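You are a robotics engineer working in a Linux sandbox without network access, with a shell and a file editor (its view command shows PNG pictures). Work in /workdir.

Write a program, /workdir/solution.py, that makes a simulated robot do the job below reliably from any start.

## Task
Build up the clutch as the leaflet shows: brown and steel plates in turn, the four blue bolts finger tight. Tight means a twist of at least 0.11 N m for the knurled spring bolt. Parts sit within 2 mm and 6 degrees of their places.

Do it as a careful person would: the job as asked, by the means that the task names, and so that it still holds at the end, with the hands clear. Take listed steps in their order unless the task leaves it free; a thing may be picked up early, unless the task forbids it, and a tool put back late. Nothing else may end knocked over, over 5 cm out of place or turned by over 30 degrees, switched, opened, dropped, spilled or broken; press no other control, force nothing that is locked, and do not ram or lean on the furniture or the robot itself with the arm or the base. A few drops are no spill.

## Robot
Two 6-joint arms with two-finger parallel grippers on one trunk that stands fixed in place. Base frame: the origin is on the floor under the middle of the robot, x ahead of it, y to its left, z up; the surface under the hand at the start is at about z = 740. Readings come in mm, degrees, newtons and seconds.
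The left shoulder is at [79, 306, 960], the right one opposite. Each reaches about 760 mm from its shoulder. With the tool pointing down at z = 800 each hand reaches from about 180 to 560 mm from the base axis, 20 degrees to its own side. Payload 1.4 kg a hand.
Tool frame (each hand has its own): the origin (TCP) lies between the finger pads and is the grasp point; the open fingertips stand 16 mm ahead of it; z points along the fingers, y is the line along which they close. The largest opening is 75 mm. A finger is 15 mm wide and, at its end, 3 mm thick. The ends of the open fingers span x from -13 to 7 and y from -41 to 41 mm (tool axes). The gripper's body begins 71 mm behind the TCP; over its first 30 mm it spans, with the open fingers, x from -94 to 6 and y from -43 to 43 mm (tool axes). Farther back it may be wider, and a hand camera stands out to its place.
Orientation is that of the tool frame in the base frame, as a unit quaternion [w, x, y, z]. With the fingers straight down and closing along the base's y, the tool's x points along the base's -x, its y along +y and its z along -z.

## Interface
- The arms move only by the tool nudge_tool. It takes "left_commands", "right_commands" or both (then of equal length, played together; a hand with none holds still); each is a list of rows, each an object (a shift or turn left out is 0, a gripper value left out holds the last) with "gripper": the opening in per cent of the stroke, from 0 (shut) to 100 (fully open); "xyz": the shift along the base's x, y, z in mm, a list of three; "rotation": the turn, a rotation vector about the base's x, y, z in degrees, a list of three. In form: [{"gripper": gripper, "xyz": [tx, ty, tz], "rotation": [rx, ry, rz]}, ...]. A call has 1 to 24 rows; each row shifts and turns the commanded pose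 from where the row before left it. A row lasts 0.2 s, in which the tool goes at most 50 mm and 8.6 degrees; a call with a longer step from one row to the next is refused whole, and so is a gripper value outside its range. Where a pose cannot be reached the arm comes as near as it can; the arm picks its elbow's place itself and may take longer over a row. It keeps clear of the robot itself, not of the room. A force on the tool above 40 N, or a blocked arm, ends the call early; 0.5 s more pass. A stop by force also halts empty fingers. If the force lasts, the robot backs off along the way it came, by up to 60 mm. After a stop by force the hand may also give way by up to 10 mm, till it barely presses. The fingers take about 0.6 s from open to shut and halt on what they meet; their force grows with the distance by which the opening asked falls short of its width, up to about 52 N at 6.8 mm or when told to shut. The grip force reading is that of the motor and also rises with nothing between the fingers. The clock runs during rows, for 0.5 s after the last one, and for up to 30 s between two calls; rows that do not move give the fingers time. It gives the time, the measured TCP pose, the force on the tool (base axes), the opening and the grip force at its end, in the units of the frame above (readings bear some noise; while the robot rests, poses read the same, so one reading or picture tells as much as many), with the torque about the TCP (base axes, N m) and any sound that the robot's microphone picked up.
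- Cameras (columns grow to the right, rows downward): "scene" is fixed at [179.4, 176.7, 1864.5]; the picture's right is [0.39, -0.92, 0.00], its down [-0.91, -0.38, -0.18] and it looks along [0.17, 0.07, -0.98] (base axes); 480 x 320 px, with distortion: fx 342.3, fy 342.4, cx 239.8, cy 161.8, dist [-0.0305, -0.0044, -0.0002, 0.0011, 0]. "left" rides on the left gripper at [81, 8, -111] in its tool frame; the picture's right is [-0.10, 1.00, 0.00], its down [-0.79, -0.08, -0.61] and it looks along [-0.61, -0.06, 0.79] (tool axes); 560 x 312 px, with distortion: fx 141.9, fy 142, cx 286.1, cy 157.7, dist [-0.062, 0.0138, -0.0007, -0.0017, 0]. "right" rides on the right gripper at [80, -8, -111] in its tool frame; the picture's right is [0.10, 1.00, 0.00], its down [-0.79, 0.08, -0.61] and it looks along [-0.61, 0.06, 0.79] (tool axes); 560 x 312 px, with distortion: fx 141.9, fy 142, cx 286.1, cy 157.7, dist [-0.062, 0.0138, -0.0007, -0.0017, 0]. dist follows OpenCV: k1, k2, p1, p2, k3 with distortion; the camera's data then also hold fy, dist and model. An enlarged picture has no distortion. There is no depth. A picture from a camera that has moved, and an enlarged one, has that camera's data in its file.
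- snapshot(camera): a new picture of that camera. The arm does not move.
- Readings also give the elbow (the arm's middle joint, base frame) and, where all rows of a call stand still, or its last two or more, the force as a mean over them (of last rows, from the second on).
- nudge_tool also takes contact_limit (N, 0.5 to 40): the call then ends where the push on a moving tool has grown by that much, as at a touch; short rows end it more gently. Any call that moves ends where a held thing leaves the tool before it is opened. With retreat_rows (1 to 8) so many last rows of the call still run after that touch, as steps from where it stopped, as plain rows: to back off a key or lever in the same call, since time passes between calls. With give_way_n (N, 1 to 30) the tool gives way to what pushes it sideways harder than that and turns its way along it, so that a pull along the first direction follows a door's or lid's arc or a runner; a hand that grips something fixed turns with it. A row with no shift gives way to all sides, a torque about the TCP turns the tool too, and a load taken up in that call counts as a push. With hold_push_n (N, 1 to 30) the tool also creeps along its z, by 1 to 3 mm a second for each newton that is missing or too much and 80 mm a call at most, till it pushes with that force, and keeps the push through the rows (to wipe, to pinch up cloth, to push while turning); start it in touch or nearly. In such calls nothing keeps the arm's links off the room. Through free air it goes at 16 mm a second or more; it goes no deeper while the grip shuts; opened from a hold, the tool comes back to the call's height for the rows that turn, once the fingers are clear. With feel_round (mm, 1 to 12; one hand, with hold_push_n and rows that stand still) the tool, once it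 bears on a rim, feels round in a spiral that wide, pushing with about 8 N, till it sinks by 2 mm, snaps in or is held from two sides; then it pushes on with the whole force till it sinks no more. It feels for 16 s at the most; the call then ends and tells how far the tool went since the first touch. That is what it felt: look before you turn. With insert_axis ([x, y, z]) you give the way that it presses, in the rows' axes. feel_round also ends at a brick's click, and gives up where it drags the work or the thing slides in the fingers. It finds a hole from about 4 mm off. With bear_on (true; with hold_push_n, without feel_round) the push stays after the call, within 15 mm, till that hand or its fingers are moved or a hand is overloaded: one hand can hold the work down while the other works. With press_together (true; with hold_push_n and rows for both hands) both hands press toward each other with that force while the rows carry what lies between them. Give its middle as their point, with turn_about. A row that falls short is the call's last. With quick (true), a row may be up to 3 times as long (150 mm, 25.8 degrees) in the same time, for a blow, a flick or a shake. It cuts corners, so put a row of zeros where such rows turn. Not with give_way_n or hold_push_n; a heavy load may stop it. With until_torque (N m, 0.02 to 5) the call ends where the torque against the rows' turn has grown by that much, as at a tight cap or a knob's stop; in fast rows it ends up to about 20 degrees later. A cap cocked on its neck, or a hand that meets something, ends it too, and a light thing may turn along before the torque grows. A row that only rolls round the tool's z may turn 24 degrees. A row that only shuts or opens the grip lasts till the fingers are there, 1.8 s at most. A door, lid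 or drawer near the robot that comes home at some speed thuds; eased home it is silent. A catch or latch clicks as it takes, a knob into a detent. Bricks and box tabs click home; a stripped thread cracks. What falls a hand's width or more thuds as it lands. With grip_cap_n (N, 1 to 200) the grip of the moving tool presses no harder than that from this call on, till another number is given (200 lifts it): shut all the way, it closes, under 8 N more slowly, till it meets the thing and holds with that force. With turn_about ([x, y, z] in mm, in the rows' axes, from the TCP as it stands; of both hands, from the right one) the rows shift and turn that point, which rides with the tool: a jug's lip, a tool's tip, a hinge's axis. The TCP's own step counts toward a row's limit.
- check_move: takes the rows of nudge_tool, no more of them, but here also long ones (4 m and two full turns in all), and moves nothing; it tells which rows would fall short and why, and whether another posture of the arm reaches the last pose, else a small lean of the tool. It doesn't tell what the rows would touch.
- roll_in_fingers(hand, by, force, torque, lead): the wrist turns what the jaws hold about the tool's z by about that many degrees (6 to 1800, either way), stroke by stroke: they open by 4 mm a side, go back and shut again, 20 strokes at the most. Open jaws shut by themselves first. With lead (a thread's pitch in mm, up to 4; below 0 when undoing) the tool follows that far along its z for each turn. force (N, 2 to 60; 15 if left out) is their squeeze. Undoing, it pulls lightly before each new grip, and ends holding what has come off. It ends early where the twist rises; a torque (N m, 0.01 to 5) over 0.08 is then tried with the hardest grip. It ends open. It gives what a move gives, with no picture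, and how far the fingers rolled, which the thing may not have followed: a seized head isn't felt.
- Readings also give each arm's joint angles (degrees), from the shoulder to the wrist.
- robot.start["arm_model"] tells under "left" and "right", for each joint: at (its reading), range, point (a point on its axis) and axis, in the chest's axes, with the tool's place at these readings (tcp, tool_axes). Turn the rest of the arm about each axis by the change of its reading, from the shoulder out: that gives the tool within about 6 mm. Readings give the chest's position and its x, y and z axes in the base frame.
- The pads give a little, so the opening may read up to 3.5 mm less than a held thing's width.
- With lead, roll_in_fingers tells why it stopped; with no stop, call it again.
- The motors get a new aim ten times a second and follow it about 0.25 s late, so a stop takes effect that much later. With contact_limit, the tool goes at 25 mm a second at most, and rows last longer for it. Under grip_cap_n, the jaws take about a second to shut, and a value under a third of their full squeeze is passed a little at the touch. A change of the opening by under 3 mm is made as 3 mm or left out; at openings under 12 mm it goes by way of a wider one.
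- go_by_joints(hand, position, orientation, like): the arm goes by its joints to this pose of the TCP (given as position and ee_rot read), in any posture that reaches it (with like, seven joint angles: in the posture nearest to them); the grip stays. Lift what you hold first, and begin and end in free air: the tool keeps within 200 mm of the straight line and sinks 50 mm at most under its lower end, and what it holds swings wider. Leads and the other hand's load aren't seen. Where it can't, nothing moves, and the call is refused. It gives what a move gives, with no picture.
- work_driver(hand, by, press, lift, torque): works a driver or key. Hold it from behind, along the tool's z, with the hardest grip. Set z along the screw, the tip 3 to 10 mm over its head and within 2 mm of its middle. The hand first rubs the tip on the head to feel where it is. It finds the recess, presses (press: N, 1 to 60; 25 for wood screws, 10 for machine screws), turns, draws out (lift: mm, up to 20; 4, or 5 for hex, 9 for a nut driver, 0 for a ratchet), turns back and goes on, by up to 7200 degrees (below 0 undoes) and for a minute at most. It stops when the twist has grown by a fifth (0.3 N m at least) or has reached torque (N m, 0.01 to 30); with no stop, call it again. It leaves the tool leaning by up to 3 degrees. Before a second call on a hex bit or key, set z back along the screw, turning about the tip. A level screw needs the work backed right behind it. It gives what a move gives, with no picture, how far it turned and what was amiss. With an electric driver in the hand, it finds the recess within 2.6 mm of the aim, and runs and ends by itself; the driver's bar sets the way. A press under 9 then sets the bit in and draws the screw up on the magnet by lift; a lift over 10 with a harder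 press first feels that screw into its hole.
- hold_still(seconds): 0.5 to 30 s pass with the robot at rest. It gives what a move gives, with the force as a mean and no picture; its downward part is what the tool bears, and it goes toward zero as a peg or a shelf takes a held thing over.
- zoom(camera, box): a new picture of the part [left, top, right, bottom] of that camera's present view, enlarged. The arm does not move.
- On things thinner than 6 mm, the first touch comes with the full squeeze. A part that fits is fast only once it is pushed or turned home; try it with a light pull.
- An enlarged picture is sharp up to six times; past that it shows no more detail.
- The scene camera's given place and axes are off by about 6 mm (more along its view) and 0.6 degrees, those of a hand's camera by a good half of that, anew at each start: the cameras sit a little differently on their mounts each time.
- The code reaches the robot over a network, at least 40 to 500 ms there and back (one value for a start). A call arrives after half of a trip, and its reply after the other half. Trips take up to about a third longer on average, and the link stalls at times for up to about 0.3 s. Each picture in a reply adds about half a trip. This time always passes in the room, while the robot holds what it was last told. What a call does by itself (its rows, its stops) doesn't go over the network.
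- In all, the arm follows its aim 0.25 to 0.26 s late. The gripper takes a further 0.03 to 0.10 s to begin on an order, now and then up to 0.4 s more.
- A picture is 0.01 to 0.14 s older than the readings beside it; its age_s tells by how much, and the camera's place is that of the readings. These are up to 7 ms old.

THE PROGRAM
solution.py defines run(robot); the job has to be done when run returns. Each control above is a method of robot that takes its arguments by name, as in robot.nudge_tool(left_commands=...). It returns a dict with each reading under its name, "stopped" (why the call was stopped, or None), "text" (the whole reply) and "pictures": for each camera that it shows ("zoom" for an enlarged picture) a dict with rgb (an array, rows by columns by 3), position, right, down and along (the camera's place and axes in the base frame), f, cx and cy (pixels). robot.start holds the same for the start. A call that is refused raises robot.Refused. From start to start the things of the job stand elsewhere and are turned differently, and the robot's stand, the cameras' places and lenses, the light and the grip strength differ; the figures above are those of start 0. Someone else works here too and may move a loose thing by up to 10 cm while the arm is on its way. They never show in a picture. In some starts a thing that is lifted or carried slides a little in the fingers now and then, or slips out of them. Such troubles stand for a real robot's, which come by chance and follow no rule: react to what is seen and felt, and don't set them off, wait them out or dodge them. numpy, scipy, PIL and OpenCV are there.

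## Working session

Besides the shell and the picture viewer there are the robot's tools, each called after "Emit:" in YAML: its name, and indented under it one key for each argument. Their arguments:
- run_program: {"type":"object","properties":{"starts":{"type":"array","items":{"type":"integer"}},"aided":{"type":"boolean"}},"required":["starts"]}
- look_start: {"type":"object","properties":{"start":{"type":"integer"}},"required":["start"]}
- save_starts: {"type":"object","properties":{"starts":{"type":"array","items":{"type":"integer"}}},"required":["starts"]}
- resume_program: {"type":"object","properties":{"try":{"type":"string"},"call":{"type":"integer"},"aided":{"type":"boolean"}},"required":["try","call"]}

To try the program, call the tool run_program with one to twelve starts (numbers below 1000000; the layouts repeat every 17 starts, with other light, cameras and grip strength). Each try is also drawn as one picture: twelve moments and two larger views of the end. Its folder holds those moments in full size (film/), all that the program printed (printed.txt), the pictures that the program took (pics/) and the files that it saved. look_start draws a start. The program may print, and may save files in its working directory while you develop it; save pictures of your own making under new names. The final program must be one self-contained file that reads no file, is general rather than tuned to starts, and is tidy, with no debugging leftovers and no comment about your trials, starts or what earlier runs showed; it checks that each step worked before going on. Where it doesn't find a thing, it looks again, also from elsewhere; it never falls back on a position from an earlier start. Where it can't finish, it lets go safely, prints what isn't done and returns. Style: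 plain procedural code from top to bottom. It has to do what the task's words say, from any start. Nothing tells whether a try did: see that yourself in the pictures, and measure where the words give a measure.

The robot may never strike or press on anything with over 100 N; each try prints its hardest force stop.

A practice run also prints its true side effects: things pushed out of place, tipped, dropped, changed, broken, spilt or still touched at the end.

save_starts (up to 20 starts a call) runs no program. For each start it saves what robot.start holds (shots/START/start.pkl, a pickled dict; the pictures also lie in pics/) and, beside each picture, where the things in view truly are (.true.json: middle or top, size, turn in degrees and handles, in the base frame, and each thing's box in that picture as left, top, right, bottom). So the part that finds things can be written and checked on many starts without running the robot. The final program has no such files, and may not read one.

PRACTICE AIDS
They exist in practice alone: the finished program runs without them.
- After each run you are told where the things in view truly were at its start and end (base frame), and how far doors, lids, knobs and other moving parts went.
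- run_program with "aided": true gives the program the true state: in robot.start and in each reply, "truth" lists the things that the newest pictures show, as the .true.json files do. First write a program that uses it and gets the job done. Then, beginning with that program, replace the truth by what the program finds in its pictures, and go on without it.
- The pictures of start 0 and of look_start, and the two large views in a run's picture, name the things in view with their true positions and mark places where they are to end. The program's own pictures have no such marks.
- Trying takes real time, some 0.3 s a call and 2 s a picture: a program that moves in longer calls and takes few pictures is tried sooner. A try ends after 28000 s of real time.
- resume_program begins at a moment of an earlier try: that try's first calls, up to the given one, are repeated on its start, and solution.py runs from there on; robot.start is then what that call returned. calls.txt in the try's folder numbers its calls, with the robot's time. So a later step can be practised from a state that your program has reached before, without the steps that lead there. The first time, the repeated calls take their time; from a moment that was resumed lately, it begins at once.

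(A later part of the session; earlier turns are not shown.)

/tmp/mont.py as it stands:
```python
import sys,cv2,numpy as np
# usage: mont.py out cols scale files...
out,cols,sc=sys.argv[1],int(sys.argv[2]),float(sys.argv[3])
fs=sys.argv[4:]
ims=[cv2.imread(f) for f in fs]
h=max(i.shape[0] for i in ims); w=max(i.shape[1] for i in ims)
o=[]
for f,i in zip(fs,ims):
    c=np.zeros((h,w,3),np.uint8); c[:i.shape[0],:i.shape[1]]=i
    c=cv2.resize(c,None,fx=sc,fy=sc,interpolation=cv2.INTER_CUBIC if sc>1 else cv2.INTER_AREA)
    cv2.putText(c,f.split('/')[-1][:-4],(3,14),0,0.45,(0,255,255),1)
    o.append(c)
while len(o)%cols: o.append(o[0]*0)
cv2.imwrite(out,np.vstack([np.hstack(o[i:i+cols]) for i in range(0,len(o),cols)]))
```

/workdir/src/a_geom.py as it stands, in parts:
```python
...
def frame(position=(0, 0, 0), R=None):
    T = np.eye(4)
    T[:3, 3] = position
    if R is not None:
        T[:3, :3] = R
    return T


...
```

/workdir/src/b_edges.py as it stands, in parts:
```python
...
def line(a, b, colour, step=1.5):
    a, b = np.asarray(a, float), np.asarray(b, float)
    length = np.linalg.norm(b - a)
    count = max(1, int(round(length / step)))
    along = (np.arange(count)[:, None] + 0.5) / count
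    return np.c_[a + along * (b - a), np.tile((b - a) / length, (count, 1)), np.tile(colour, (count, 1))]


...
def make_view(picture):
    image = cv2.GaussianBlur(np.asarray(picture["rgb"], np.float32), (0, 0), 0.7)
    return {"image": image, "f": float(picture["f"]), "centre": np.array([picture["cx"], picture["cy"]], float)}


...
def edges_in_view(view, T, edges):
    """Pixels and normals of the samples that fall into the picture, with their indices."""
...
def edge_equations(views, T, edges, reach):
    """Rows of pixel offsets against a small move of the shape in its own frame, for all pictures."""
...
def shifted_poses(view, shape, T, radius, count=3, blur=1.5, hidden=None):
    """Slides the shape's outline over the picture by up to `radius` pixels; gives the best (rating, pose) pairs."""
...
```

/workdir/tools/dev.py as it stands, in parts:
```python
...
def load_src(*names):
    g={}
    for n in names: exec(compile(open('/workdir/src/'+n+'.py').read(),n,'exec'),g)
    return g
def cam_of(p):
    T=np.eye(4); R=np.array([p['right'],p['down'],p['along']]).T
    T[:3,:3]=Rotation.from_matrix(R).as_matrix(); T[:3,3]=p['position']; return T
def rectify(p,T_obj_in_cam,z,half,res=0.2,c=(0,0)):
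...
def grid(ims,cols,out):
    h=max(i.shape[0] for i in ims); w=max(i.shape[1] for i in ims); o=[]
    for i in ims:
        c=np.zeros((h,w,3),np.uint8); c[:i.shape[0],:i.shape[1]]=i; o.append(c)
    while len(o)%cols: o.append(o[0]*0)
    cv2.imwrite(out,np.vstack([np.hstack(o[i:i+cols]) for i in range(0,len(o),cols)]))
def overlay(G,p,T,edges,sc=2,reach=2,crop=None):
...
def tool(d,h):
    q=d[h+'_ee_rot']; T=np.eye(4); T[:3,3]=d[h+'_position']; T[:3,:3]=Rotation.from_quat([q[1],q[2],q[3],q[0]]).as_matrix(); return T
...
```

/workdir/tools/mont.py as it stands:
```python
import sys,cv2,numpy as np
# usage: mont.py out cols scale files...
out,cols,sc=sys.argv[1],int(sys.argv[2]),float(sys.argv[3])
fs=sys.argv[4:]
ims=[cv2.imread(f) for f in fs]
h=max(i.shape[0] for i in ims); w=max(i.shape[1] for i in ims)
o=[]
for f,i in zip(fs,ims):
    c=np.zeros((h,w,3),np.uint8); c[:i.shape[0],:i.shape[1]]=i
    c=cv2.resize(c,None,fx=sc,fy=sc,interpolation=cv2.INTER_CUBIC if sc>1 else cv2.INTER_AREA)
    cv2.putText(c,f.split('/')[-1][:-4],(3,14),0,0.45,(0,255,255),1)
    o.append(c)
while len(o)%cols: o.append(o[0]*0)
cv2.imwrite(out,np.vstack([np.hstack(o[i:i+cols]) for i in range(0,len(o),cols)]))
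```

View /workdir/start0/pics/000_scene.png

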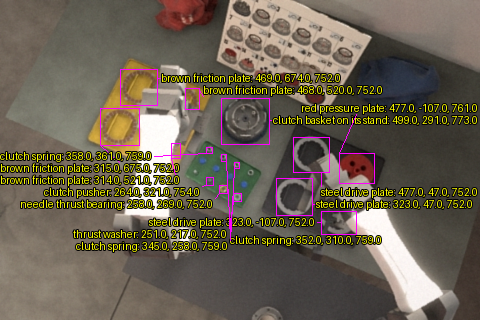

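```bash
cd /workdir; ls runs/008_start0 runs/009_start2; python3 -c "
import json
for t in json.load(open('shots/0/pics/000_scene.true.json')) if isinstance(json.load(open('shots/0/pics/000_scene.true.json')),list) else json.load(open('shots/0/pics/000_scene.true.json')).items(): print(t)
" | cut -c1-3000; cat solution.py | tail -50
```

```text
runs/008_start0:
B_01.png
B_01a.png
B_02.png
B_02a.png
B_03.png
B_03a.png
B_04.png
B_04a.png
B_05.png
B_05a.png
B_06.png
B_06a.png
B_07.png
B_07a.png
B_08.png
B_08a.png
B_09.png
B_09a.png
G_14.png
G_14a.png
G_14b.png
G_15.png
G_15a.png
G_15b.png
G_16.png
G_16a.png
G_16b.png
G_17.png
G_17a.png
G_17b.png
G_18.png
G_18a.png
G_18b.png
G_19.png
G_19a.png
G_19b.png
R_25.png
R_26.png
R_27.png
S_20.png
S_21.png
S_22.png
S_23.png
S_24.png
Y_10.png
Y_11.png
Y_12.png
Y_13.png
calls.txt
film
film.png
log.pkl
pics
printed.txt
solution.py

runs/009_start2:
FL0.png
FL100.png
FL30.png
FL60.png
FR0.png
FR100.png
FR30.png
FR60.png
H001_t.png
H002_t.png
H003_t.png
H004_y+.png
H005_y+.png
H006_y+.png
H007_y+.png
H008_y+.png
H009_y-.png
H010_y-.png
H011_y-.png
H012_y-.png
H013_y-.png
H014_y-.png
H015_y-.png
H016_y-.png
H017_y-.png
H018_y+.png
H019_y+.png
H020_y+.png
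H021_y+.png
H022_x+.png
H023_x+.png
H024_x+.png
H025_x+.png
H026_x+.png
H027_x-.png
H028_x-.png
H029_x-.png
H030_x-.png
H031_x-.png
H032_x-.png
H033_x-.png
H034_x-.png
H035_x-.png
H036_x+.png
H037_x+.png
H038_x+.png
H039_x+.png
H040_z+.png
H041_z+.png
H042_z+.png
H043_z+.png
H044_z+.png
H045_z-.png
H046_z-.png
H047_z-.png
H048_z-.png
H049_z-.png
H050_z-.png
H051_z-.png
H052_z-.png
H053_z-.png
H054_z+.png
H055_z+.png
H056_z+.png
H057_z+.png
H058_fromL.png
H059_fromR.png
H060_fromL.png
H061_fromR.png
H062_fromL.png
H063_fromR.png
calls.txt
film
film.png
log.pkl
pics
printed.txt
sc.png
side0.png
side1.png
solution.py
('time_s', 0.0)
('things', [{'name': 'clutch basket on its stand', 'centre': [499.0, 291.0, 773.0], 'size': [160.0, 160.0, 66.0], 'yaw': -92.0, 'tilt': 0, 'foot_top_z': [740.0, 806.0], 'box': [221, 98, 269, 144]}, {'name': 'brown friction plate', 'centre': [469.0, 674.0, 752.0], 'size': [130.0, 130.0, 3.0], 'yaw': -68.0, 'tilt': 0, 'foot_top_z': [751.0, 754.0], 'box': [120, 69, 157, 105]}, {'name': 'steel drive plate', 'centre': [477.0, 47.0, 752.0], 'size': [118.0, 118.0, 2.0], 'yaw': -90.0, 'tilt': 0, 'foot_top_z': [751.0, 753.0], 'box': [293, 137, 329, 172]}, {'name': 'brown friction plate', 'centre': [468.0, 520.0, 752.0], 'size': [130.0, 130.0, 3.0], 'yaw': -68.0, 'tilt': 0, 'foot_top_z': [751.0, 754.0], 'box': [185, 88, 199, 109]}, {'name': 'steel drive plate', 'centre': [323.0, 47.0, 752.0], 'size': [118.0, 118.0, 2.0], 'yaw': -90.0, 'tilt': 0, 'foot_top_z': [751.0, 753.0], 'box': [276, 178, 312, 215]}, {'name': 'brown friction plate', 'centre': [315.0, 675.0, 752.0], 'size': [130.0, 130.0, 3.0], 'yaw': -68.0, 'tilt': 0, 'foot_top_z': [751.0, 754.0], 'box': [100, 108, 139, 145]}, {'name': 'steel drive plate', 'centre': [323.0, -107.0, 752.0], 'size': [118.0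, 118.0, 2.0], 'yaw': -90.0, 'tilt': 0, 'foot_top_z': [751.0, 753.0], 'box': [321, 211, 356, 234]}, {'name': 'brown friction plate', 'centre': [314.0, 521.0, 752.0], 'size': [130.0, 130.0, 3.0], 'yaw': -68.0, 'tilt': 0, 'foot_top_z': [751.0, 754.0], 'box': [171, 143, 180, 158]}, {'name': 'clutch push rod', 'centre': [271.0, 372.0, 762.0], 'size': [8.0, 8.0, 36.0], 'yaw': -97.0, 'tilt': 0, 'foot_top_z': [744.0, 780.0]}, {'name': 'clutch pusher', 'centre': [264.0, 321.0, 754.0], 'size': [26.0, 26.0, 21.0], 'yaw': -97.0, 'tilt': 0, 'foot_top_z': [744.0, 765.0], 'box': [206, 177, 213, 185]}, {'name': 'needle thrust bearing', 'centre': [258.0, 269.0, 752.0], 'size': [26.0, 26.0, 2.0], 'yaw': -97.0, 'tilt': 0, 'foot_top_z': [751.0, 753.0], 'box': [219, 185, 227, 193]}, {'name': 'thrust washer', 'centre': [251.0, 217.0, 752.0], 'size': [26.0, 26.0, 2.0], 'yaw': -97.0, 'tilt': 0, 'foot_top_z': [751.0, 752.0], 'box': [233, 193, 241, 201]}, {'name': 'red pressure plate', 'centre': [477.0, -107.0, 761.0], 'size': [116.0, 116.0, 34.0], 'yaw': -90.0, 'tilt': 0, 'foot_top_z': [744.0, 778.0], 'box': [339, 153, 374, 183]}, {'name': 'clutch spring', 'centre': [358.0, 361.0, 759.0], 'size': [17.0, 17.0, 30.0], 'yaw': -97.0, 'tilt': 0, 'foot_top_z': [744.0, 774.0], 'box': [206, 147, 212, 153]}, {'name': 'clutch spring', 'centre': [352.0, 310.0, 759.0], 'size': [17.0, 17.0, 30.0], 'yaw': -97.0, 'tilt': 0, 'foot_top_z': [744.0, 774.0], 'box': [221, 154, 226, 161]}, {'name': 'clutch spring', 'centre': [345.0, 258.0, 759.0], 'size': [17.0, 17.0, 30.0], 'yaw': -97.0, 'tilt': 0, 'foot_top_z': [744.0, 774.0], 'box': [234, 162, 239, 168]}])
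    q2=np.degrees(e+np.arctan2(60,245))
    return np.array([-s*az,q1,q2,T-q1-q2,90-s*a,-s*b])
def okq(q): return q is not None and 28<q[2]<170 and abs(q[3])<85 and abs(q[5])<113 and -85<q[1]<115 and 8<q[4]<172
def mv(x,h,p,R,g=None,step=40,tail=1,**kw):
    p0,R0=x.cmd[h]; p=np.array(p,float)
    d=p-p0; rv=Ro.from_matrix(R@R0.T).as_rotvec(degrees=True)
    n=int(max(1,np.ceil(np.linalg.norm(d)/step),np.ceil(np.linalg.norm(rv)/8)))
    rows=[dict(xyz=list(d/n),rotation=list(rv/n)) for i in range(n)]+[dict(xyz=[0,0,0])]*tail
    if g is not None: rows[0]['gripper']=g
    for i in range(0,len(rows),24): x.last=x.r.nudge_tool(**{h+'_commands':rows[i:i+24]},**kw)
    x.cmd[h]=(p,R)
    if x.last['stopped']: print('STOP',x.last['stopped']); x.cmd[h]=x.pose(h)
    return x.pose(h)
def view(P,d,el,az,off=22):
    th=max(-10,90-el+off-37.6); R=down(az,-th)
    c=np.array(P)+d*np.array([-np.cos(np.radians(el))*np.cos(np.radians(az)),-np.cos(np.radians(el))*np.sin(np.radians(az)),np.sin(np.radians(el))])
    return c-R@[80.5,0,-111],R
def run(robot):
    x=X(robot); k=[0]
    B=np.array([590,79,790.]); h='left'
    def shot(tag):
        k[0]+=1; x.zoom(h,'H%03d_%s'%(k[0],tag),[225,95,345,175])
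    R=down(-22,-32); p=np.array([600,75,845.])
    print(ik(h,p,R))
    mv(x,h,[450,250,950],R)
    mv(x,h,p,R)
    for i in range(3): shot('t')
    for e,nm in((Rz(-22)@[0,1.5,0],'y'),(Rz(-22)@[1.5,0,0],'x'),(np.array([0,0,2.]),'z')):
        for sg,n in((1,5),(-1,9),(1,4)):
            for i in range(n):
                p=p+sg*e; mv(x,h,p,R); shot(nm+'+-'[sg<0])
    for j in range(3):
        mv(x,h,p+[0,25,20],R); mv(x,h,p,R,step=10); shot('fromL')
        mv(x,h,p+[0,-25,20],R); mv(x,h,p,R,step=10); shot('fromR')
    mv(x,h,[480,370,880],down(0,-10))
    for g in (100,60,30,0):
        mv(x,h,[480,370,880],down(0,-10),g=g,tail=4); print(x.last['left_opening'],x.last['left_finger_force'])
        x.zoom(h,'FL%d'%g,[225,135,335,197])
    mv(x,h,[330,120,900],down(90,0),g=100)
    h='right'
    for g in (100,60,30,0):
        mv(x,h,[330,-50,880],down(0,-10),g=g,tail=4); print(x.last['right_opening'],x.last['right_finger_force'])
        x.zoom(h,'FR%d'%g,[235,135,345,197])
    mv(x,h,[330,-50,880],down(0,-10),g=100)
    mv(x,'left',[330,90,930],down(0,0),g=0)
    p,R=view([330,90,935],190,5,90,12); print(p,ik(h,p,R))
    mv(x,h,p,R); x.zoomat(h,'side0',[330,90,935],30)
    mv(x,'left',[330,90,930],down(-90,0),g=30,tail=4); x.zoomat(h,'side1',[330,90,935],30); print(x.last['left_opening'])
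    r=robot.zoom(camera='scene',box=[150,160,300,260]); cv2.imwrite('sc.png',r['pictures']['zoom']['rgb'][:,:,::-1])
    x.save()
```

```bash
cd /workdir/runs/008_start0; python3 ../../tools/mont.py /tmp/a.png 3 1 G_14.png G_14a.png G_14b.png G_15.png G_15a.png G_15b.png G_16.png G_16a.png G_16b.png G_17.png G_17a.png G_17b.png; python3 ../../tools/mont.py /tmp/b.png 3 1 G_18.png G_18a.png G_18b.png G_19.png G_19a.png G_19b.png B_02.png B_04.png B_07.png Y_10.png S_21.png R_26.png; cd ../009_start2;  python3 ../../tools/mont.py /tmp/c.png 3 1 FL100.png FL60.png FL30.png FL0.png FR0.png FR30.png side0.png side1.png H001_t.png
```

```text
(no output)
```

View /tmp/a.png

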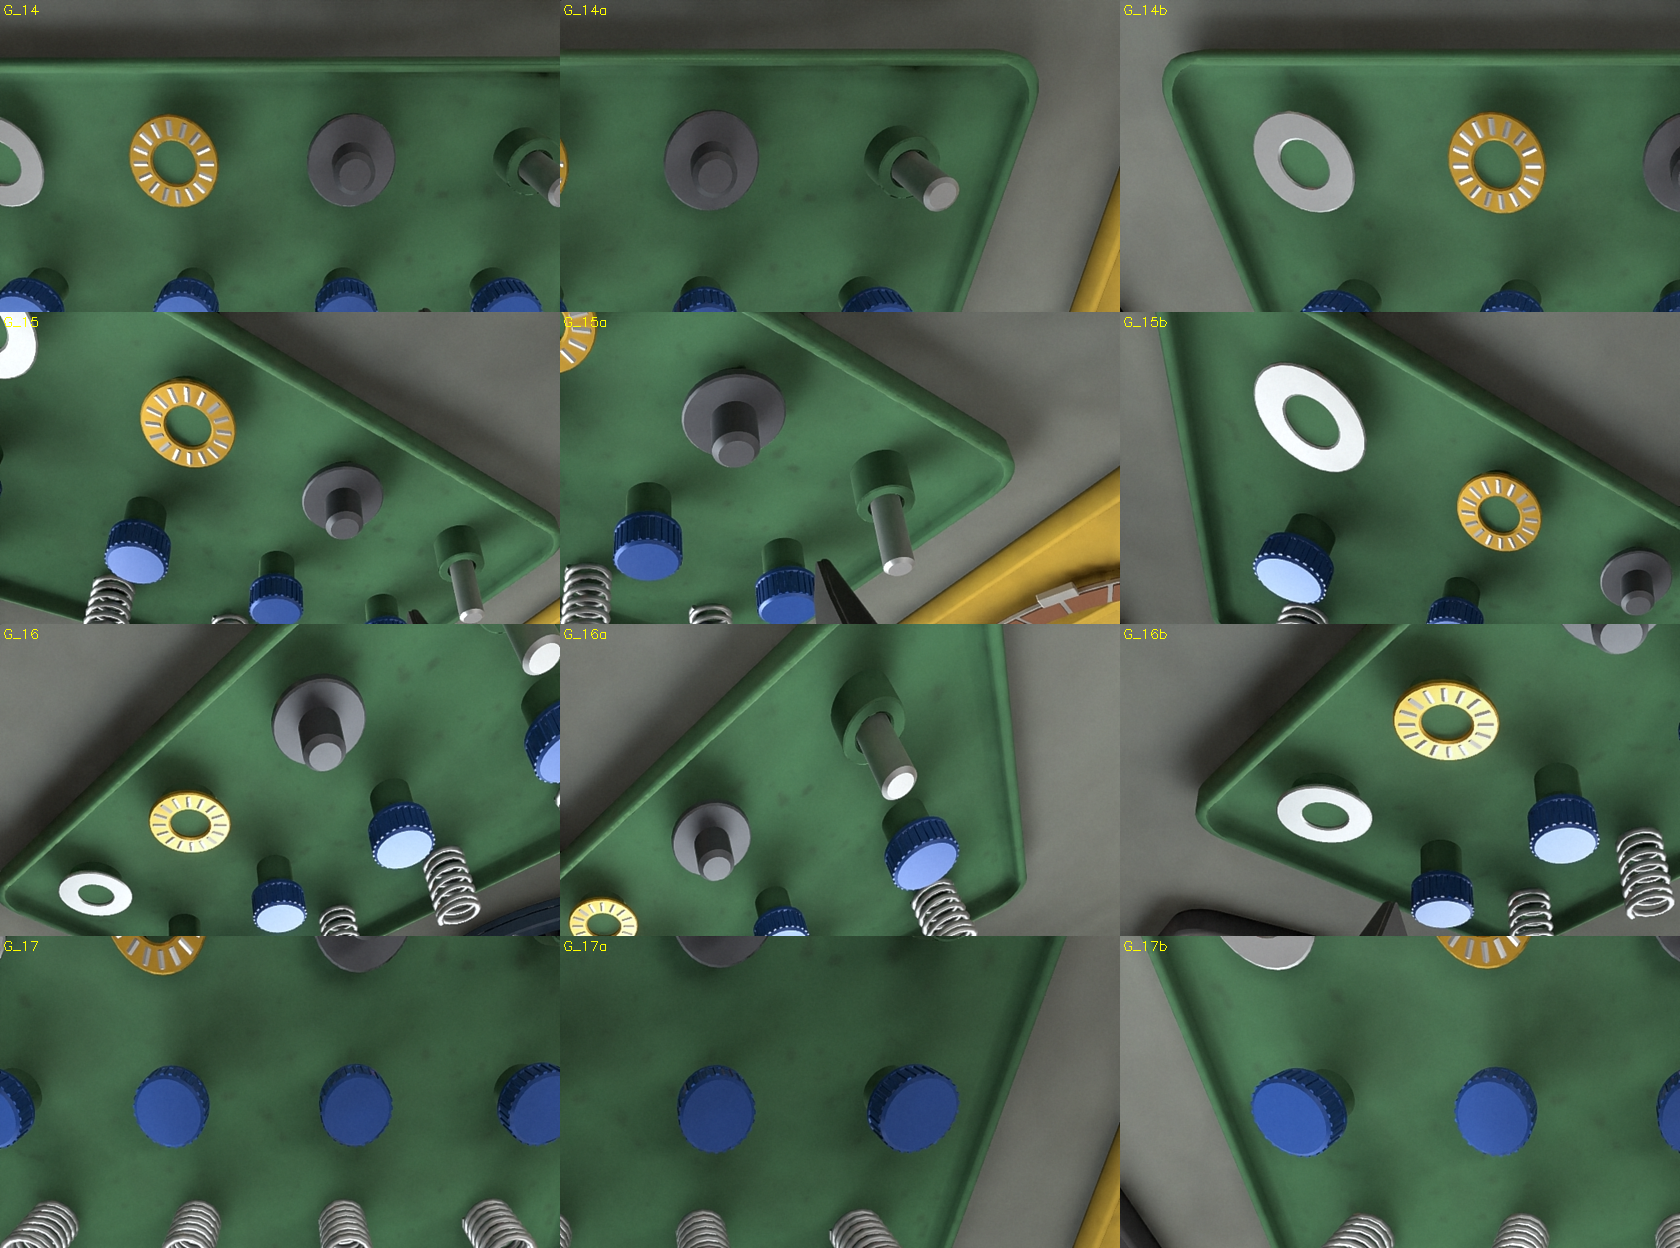

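View /tmp/b.png

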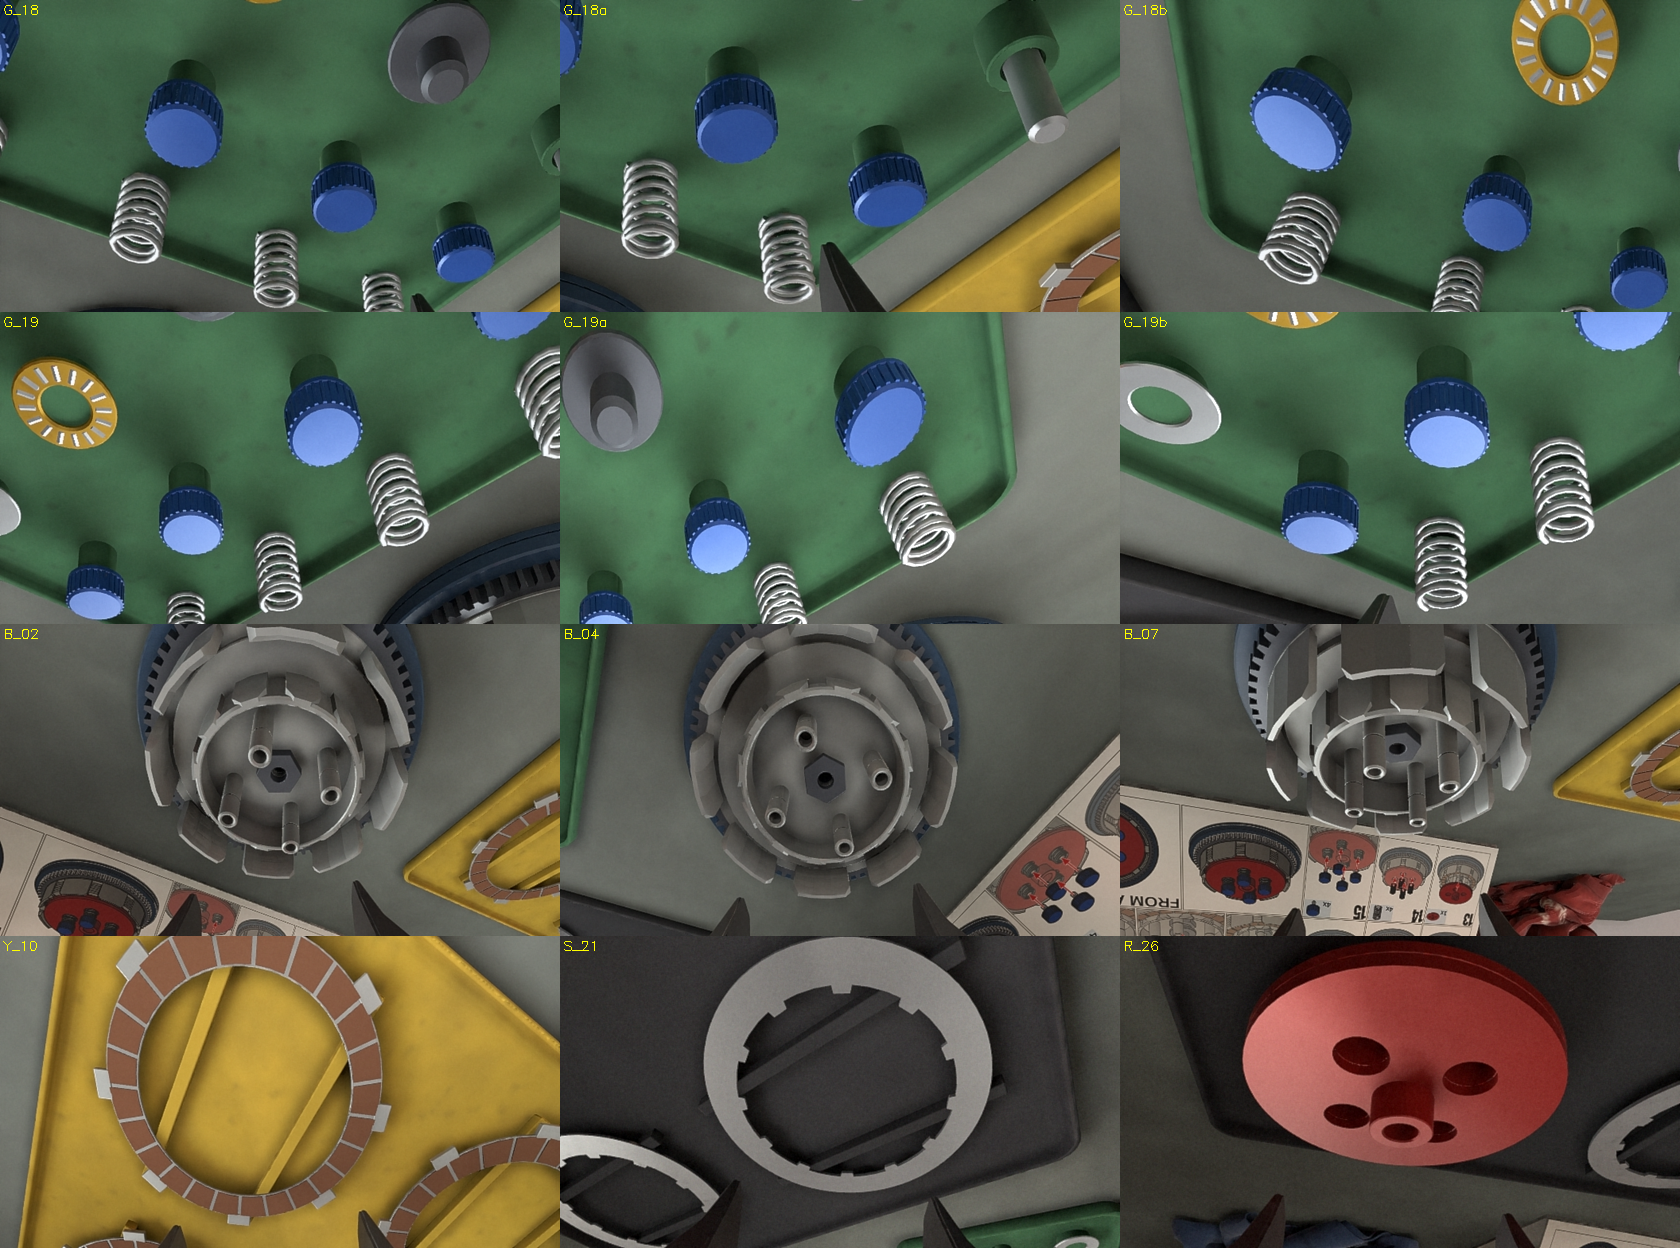

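View /tmp/c.png

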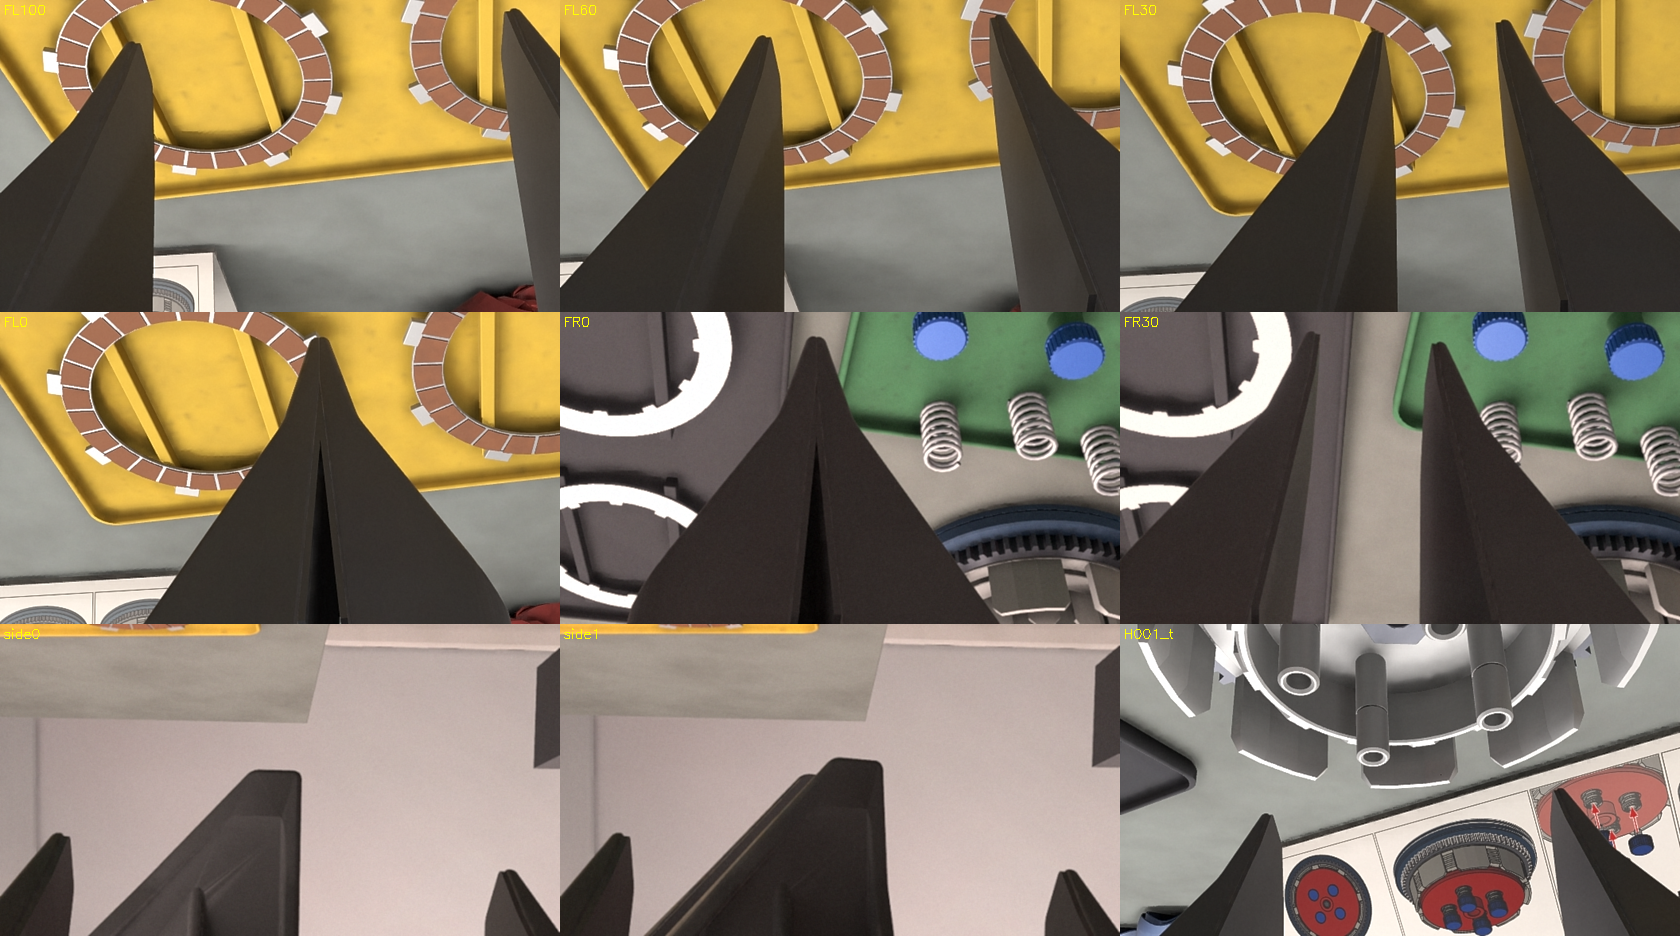

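```bash
cd /workdir; cat > /tmp/r.py <<'E'
import json,glob,numpy as np
for s in range(17):
    th={}
    for f in glob.glob('shots/%d/pics/*.true.json'%s):
        for t in json.load(open(f))['things']: th[(t['name'],tuple(t['centre']))]=t
    def d(c): return '%d/%d'%(np.hypot(c[0]-60,c[1]-300),np.hypot(c[0]-60,c[1]+300))
    o=str(s)
    for key in('basket','brown','steel','red','spring','rod','washer'):
        cs=sorted([c for (n,c) in th if key in n],key=lambda c:np.hypot(c[0]-60,c[1]-300))
        o+=' '+key[:3]+': '+' '.join(d(c) if key not in('brown','rod','washer') else d(c).split('/')[0] for c in cs)
    print(o)
E
python3 /tmp/r.py
```

```text
0 bas: 439/736 bro: 336 453 463 554 ste: 364/435 484/326 487/542 red: 582/459 spr: 288/626 292/676 304/725 rod: 222 was: 208
1 bas: 462/638 bro: 295 388 439 506 ste: 440/360 546/484 571/278 red: 627/410 spr: 285/635 295/589 307/558 rod: 198 was: 270
2 bas: 574/651 bro: 384 397 538 547 ste: 580/391 687/537 707/363 red: 797/517 spr: 420/605 458/545 464/508 rod: 337 was: 428
3 bas: 472/618 bro: 277 331 430 466 ste: 481/328 579/461 615/266 red: 695/419 spr: 318/579 335/532 359/488 rod: 234 was: 322
4 bas: 630/748 bro: 421 454 576 599 ste: 568/448 684/401 687/589 red: 807/585 spr: 448/662 525/644 551/581 631/646 rod:  was: 425
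5 bas: 435/691 bro: 284 387 424 499 ste: 401/396 515/511 527/299 red: 640/480 spr: 294/656 296/608 306/561 rod: 207 was: 248
6 bas: 480/715 bro: 331 424 474 543 ste: 435/431 553/344 556/553 red: 653/488 spr: 342/688 346/644 366/624 rod: 254 was: 299
7 bas: 516/651 bro: 295 360 447 492 ste: 510/369 616/506 638/315 red: 710/460 spr: 361/607 380/566 406/505 rod: 278 was: 368
8 bas: 493/638 bro: 327 381 480 518 ste: 510/369 616/506 638/315 red: 726/468 spr: 343/612 361/570 377/523 rod: 260 was: 347
9 bas: 547/691 bro: 385 470 529 593 ste: 506/439 623/374 626/572 red: 737/542 spr: 395/673 421/592 511/767 rod: 308 was: 368
10 bas: 487/603 bro: 272 365 417 483 ste: 470/317 569/445 604/246 red: 691/411 spr: 307/562 357/490 398/513 rod: 228 was: 328
11 bas: 455/643 bro: 295 381 442 503 ste: 449/367 554/495 580/292 red: 665/442 spr: 293/623 305/577 325/532 rod: 207 was: 283
12 bas: 485/593 bro: 280 331 434 469 ste: 481/328 579/461 615/266 red: 695/419 spr: 317/572 338/528 368/634 rod: 237 was: 340
13 bas: 534/591 bro: 343 369 497 516 ste: 592/327 686/476 727/318 red: 806/470 spr: 397/524 433/497 458/450 rod: 324 was: 438
14 bas: 580/592 bro: 338 351 491 500 ste: 592/327 686/476 727/318 red: 826/512 spr: 393/520 419/480 455/521 rod: 318 was: 426
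15 bas: 556/705 bro: 378 427 531 566 ste: 542/413 655/553 664/365 red: 773/537 spr: 394/625 408/583 427/542 rod: 308 was: 379
16 bas: 640/664 bro: 445 465 599 614 ste: 650/424 757/575 776/416 red: 867/569 spr: 496/599 548/551 575/507 727/650 rod:  was: 508
```

```bash
cd /workdir; python3 - <<'E'
import cv2,pickle,numpy as np,sys
sys.path.insert(0,'tools'); from dev import *
ims=[]
for s in (2,4,7,9,12,13,14,15,16):
    st=pickle.load(open('shots/%d/start.pkl'%s,'rb')); p=st['pictures']['scene']
    x,y=np.meshgrid(np.arange(950,100,-2.2),np.arange(800,-500,-2.2),indexing='ij')
    P=np.stack([x,y,x*0+745],-1)-p['position']; z=P@p['along']
    Q=np.stack([P@p['right']/z,P@p['down']/z,z*0+1],-1).reshape(-1,3)
    K=np.array([[p['f'],0,p['cx']],[0,p['fy'],p['cy']],[0,0,1]])
    u=cv2.projectPoints(Q,np.zeros(3),np.zeros(3),K,np.array(p['dist']))[0].reshape(*x.shape,2).astype('f4')
    im=cv2.remap(np.ascontiguousarray(p['rgb'][:,:,::-1]),u,None,cv2.INTER_CUBIC); cv2.putText(im,str(s),(5,20),0,.7,(0,255,255),2); ims.append(im)
grid(ims,3,'/tmp/a.png')
E
```

```text
(no output)
```

View /tmp/a.png

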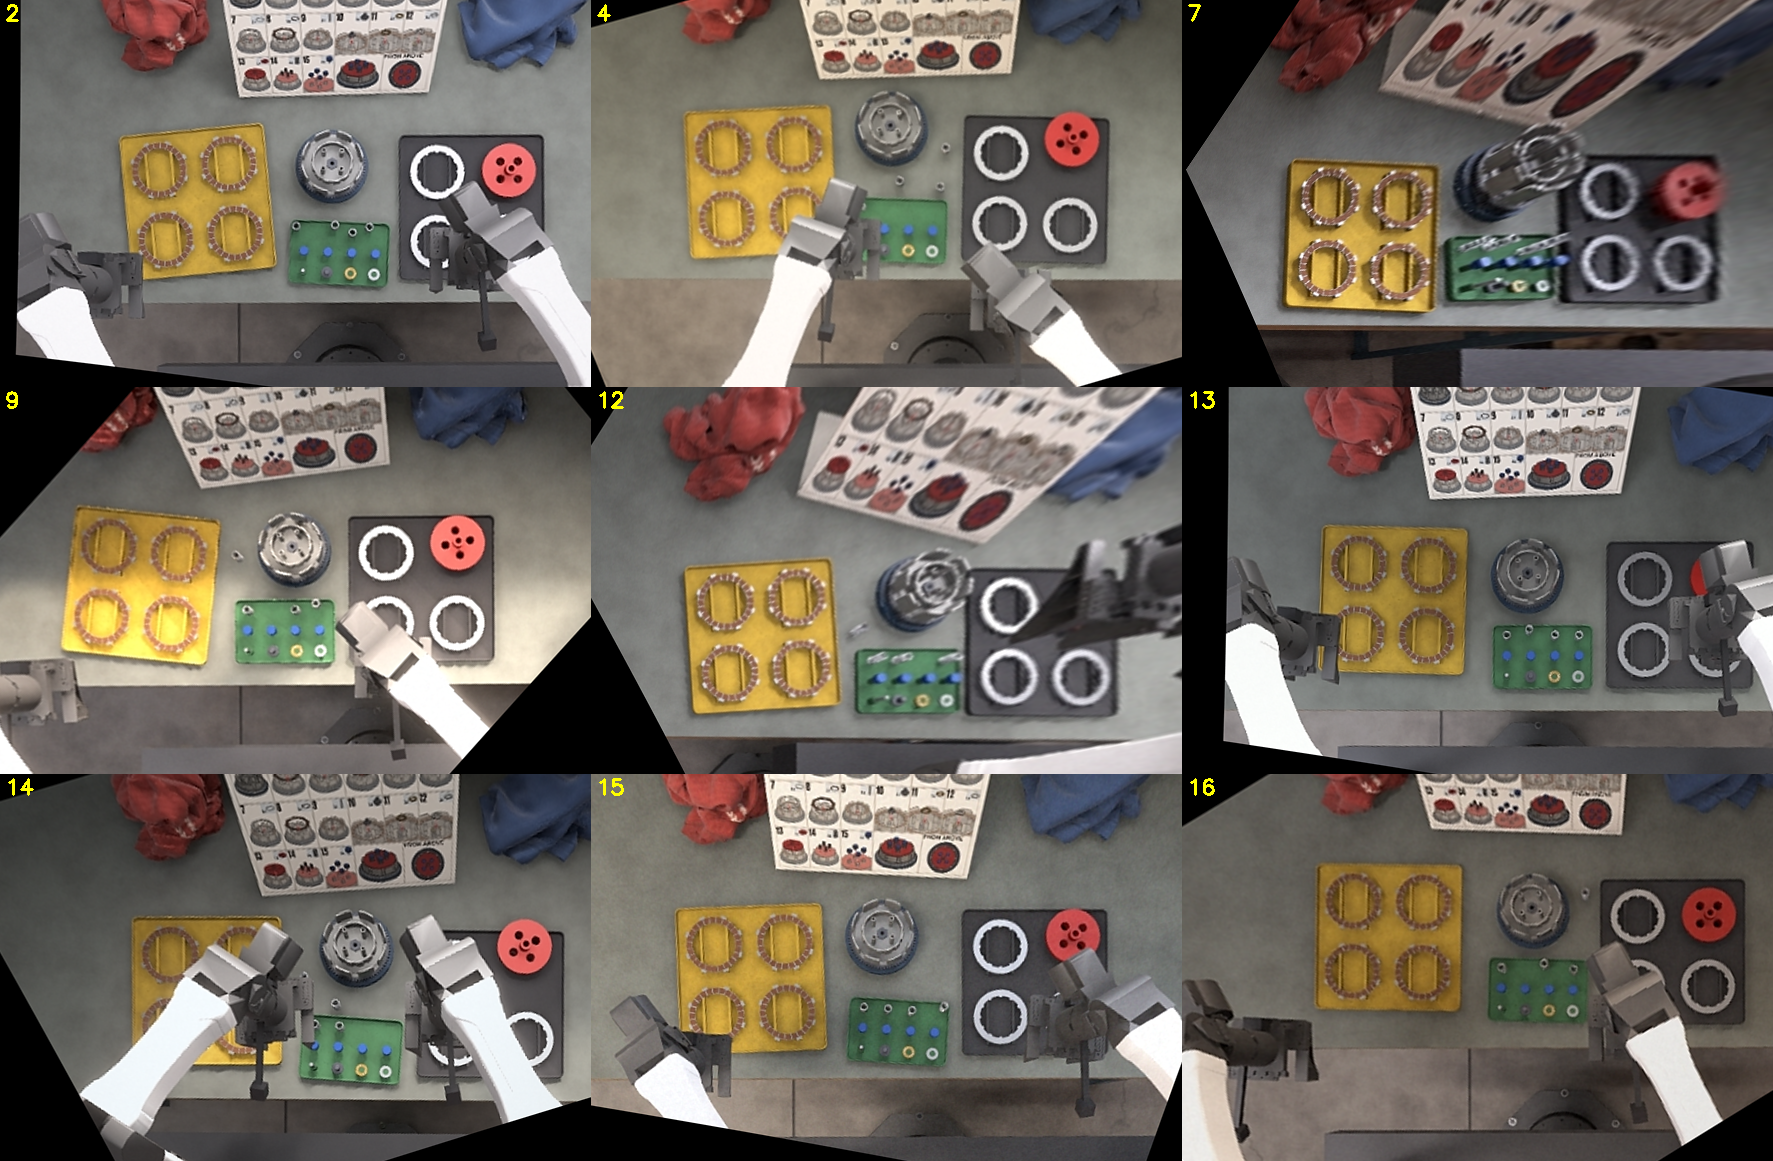

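```bash
cd /workdir; cat > /tmp/f1.py <<'E'
import sys; sys.path.insert(0,'/workdir/tools')
from dev import *
G=load_src('a_geom','b_edges'); globals().update(G)
L={e[0]:e for e in pickle.load(open('runs/009_start2/log.pkl','rb'))}
def mirrored(E):
    M=E.copy(); M[:,1]*=-1; M[:,3]*=-1; M[:,5]*=-1; return M
def ln(a,b,c,n):
    a,b=np.array(a,float),np.array(b,float); return line(a,b,c,np.linalg.norm(b-a)/n)
D=dict(t0=2.3,t1=5,t2=9,t3=16,x0=-5,x1=-10,x2=-16,x3=-30,sx=0)
def fing(o,D):
    y=o/2; X=6.3
    out=[ln((X,y+.6,16),(X,y+1.6,16),-LIGHT,3),
       ln((X,y+D['t0'],14.5),(X,y+D['t1'],0),-LIGHT,16),
       ln((X,y+D['t2'],-12),(X,y+D['t3'],-28),-LIGHT,16)]
    if o>40: out+=[ln((D['x1'],y,8),(D['x0'],y,14.5),-LIGHT,10),ln((D['x3'],y,-14),(D['x2'],y,0),-LIGHT,12)]
    E=np.vstack(out); E[:,6:]*=-1
    return np.vstack([E,mirrored(E)])
its=[]
for h,p in(('left','FL'),('right','FR')):
    for g in(100,60,30,0):
        e=L[p+str(g)]; its.append((h,e[3],e[4][h+'_opening'],inv(cam_of(e[3]))@tool(e[4],h)))
        print(h,e[4][h+'_opening'],np.round(inv(its[-1][3])[:3,3],2),e[3]['f'])
off={'left':np.zeros(3),'right':np.zeros(3)}
# start: align on the shut tip
for h,p,o,T in its:
    if o<5:
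        v=make_view(p); c=shifted_poses(v,lambda e:fing(o,D),T,50,1,2.0); off[h]=(inv(T)@c[0][1])[:3,3]; print(off[h])
free=[k for k in D if k!='sx']
for reach in(14,12,10,8,6,4,3,2,2,2):
    J=[];r=[];w=[]
    for h,p,o,T in its:
        v=make_view(p); T=T@frame(off[h]); E=fing(o,D); keep,px,n=edges_in_view(v,T,E); rows,of,st=edge_equations([v],T,E,reach)
        j=np.zeros((len(keep),6+len(free))); k0=0 if h=='left' else 3; j[:,k0:k0+3]=rows[:,:3]
        for i,k in enumerate(free): j[:,6+i]=(rows[:,:3]*((fing(o,{**D,k:D[k]+1e-3})-E)[keep,:3]/1e-3)).sum(1)
        J.append(j); r.append(of); w.append(np.minimum(st/.05,1)*np.maximum(0,1-(of/max(1.5,reach))**2)**2)
    J=np.vstack(J); r=np.concatenate(r); w=np.concatenate(w)
    x=np.linalg.solve(J.T@(J*w[:,None])+np.eye(J.shape[1])*.3,J.T@(w*r))
    off['left']+=x[:3]; off['right']+=x[3:6]
    for k,d in zip(free,x[6:]): D[k]+=d
    print(reach,round((abs(r)<1).mean(),2),np.round(off['left'],2),np.round(off['right'],2),{k:round(float(v),2) for k,v in D.items()})
grid([overlay(G,p,T@frame(off[h]),fing(o,D),1.4) for h,p,o,T in its[:6]],2,'/tmp/a.png')
E
python3 /tmp/f1.py
```

```text
left 75.0 [  81.14    8.05 -111.15] 705.5
left 45.0 [  81.04    7.96 -111.23] 705.5
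left 23.0 [  81.21    7.85 -111.09] 705.5
left 0.0 [  81.24    8.15 -110.99] 705.5
right 75.0 [  78.85   -7.62 -110.15] 703.3
right 45.0 [  79.29   -7.69 -110.45] 703.3
right 23.0 [  78.66   -7.6  -110.53] 703.3
right 0.0 [  78.78   -7.6  -110.45] 703.3
[-3.22032288  2.28195819 -2.18611668]
[-3.98500179 -1.07192534 -2.76452101]
14 0.11 [-0.23  2.32 -4.3 ] [-1.04 -1.17 -4.36] {'t0': 2.59, 't1': 4.97, 't2': 8.6, 't3': 15.2, 'x0': -8.49, 'x1': -14.49, 'x2': -20.6, 'x3': -28.97, 'sx': 0.0}
12 0.17 [ 3.    2.49 -6.28] [ 1.   -1.26 -5.03] {'t0': 2.17, 't1': 4.7, 't2': 7.38, 't3': 14.02, 'x0': -12.09, 'x1': -18.25, 'x2': -23.54, 'x3': -32.03, 'sx': 0.0}
10 0.39 [ 2.92  2.48 -5.86] [ 0.94 -1.26 -4.76] {'t0': 2.12, 't1': 4.72, 't2': 7.26, 't3': 13.96, 'x0': -12.0, 'x1': -17.71, 'x2': -23.17, 'x3': -32.03, 'sx': 0.0}
8 0.4 [ 2.87  2.47 -5.72] [ 0.93 -1.26 -4.73] {'t0': 2.13, 't1': 4.7, 't2': 7.24, 't3': 13.96, 'x0': -11.71, 'x1': -17.76, 'x2': -23.05, 'x3': -31.97, 'sx': 0.0}
6 0.41 [ 2.82  2.46 -5.62] [ 0.92 -1.25 -4.71] {'t0': 2.15, 't1': 4.69, 't2': 7.24, 't3': 13.96, 'x0': -11.6, 'x1': -17.76, 'x2': -22.92, 'x3': -31.9, 'sx': 0.0}
4 0.42 [ 2.72  2.44 -5.44] [ 0.91 -1.24 -4.68] {'t0': 2.19, 't1': 4.68, 't2': 7.24, 't3': 13.98, 'x0': -11.36, 'x1': -17.65, 'x2': -22.79, 'x3': -31.75, 'sx': 0.0}
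3 0.46 [ 2.57  2.4  -5.17] [ 0.85 -1.22 -4.58] {'t0': 2.27, 't1': 4.7, 't2': 7.25, 't3': 14.04, 'x0': -11.04, 'x1': -17.37, 'x2': -22.53, 'x3': -31.56, 'sx': 0.0}
2 0.48 [ 2.36  2.37 -4.87] [ 0.71 -1.19 -4.25] {'t0': 2.32, 't1': 4.79, 't2': 7.26, 't3': 14.18, 'x0': -10.55, 'x1': -16.89, 'x2': -22.1, 'x3': -31.44, 'sx': 0.0}
2 0.52 [ 2.23  2.36 -4.67] [ 0.58 -1.16 -3.97] {'t0': 2.36, 't1': 4.84, 't2': 7.31, 't3': 14.28, 'x0': -10.22, 'x1': -16.65, 'x2': -21.86, 'x3': -31.23, 'sx': 0.0}
2 0.55 [ 2.14  2.35 -4.52] [ 0.48 -1.14 -3.78] {'t0': 2.38, 't1': 4.88, 't2': 7.38, 't3': 14.32, 'x0': -9.98, 'x1': -16.41, 'x2': -21.7, 'x3': -30.97, 'sx': 0.0}
```

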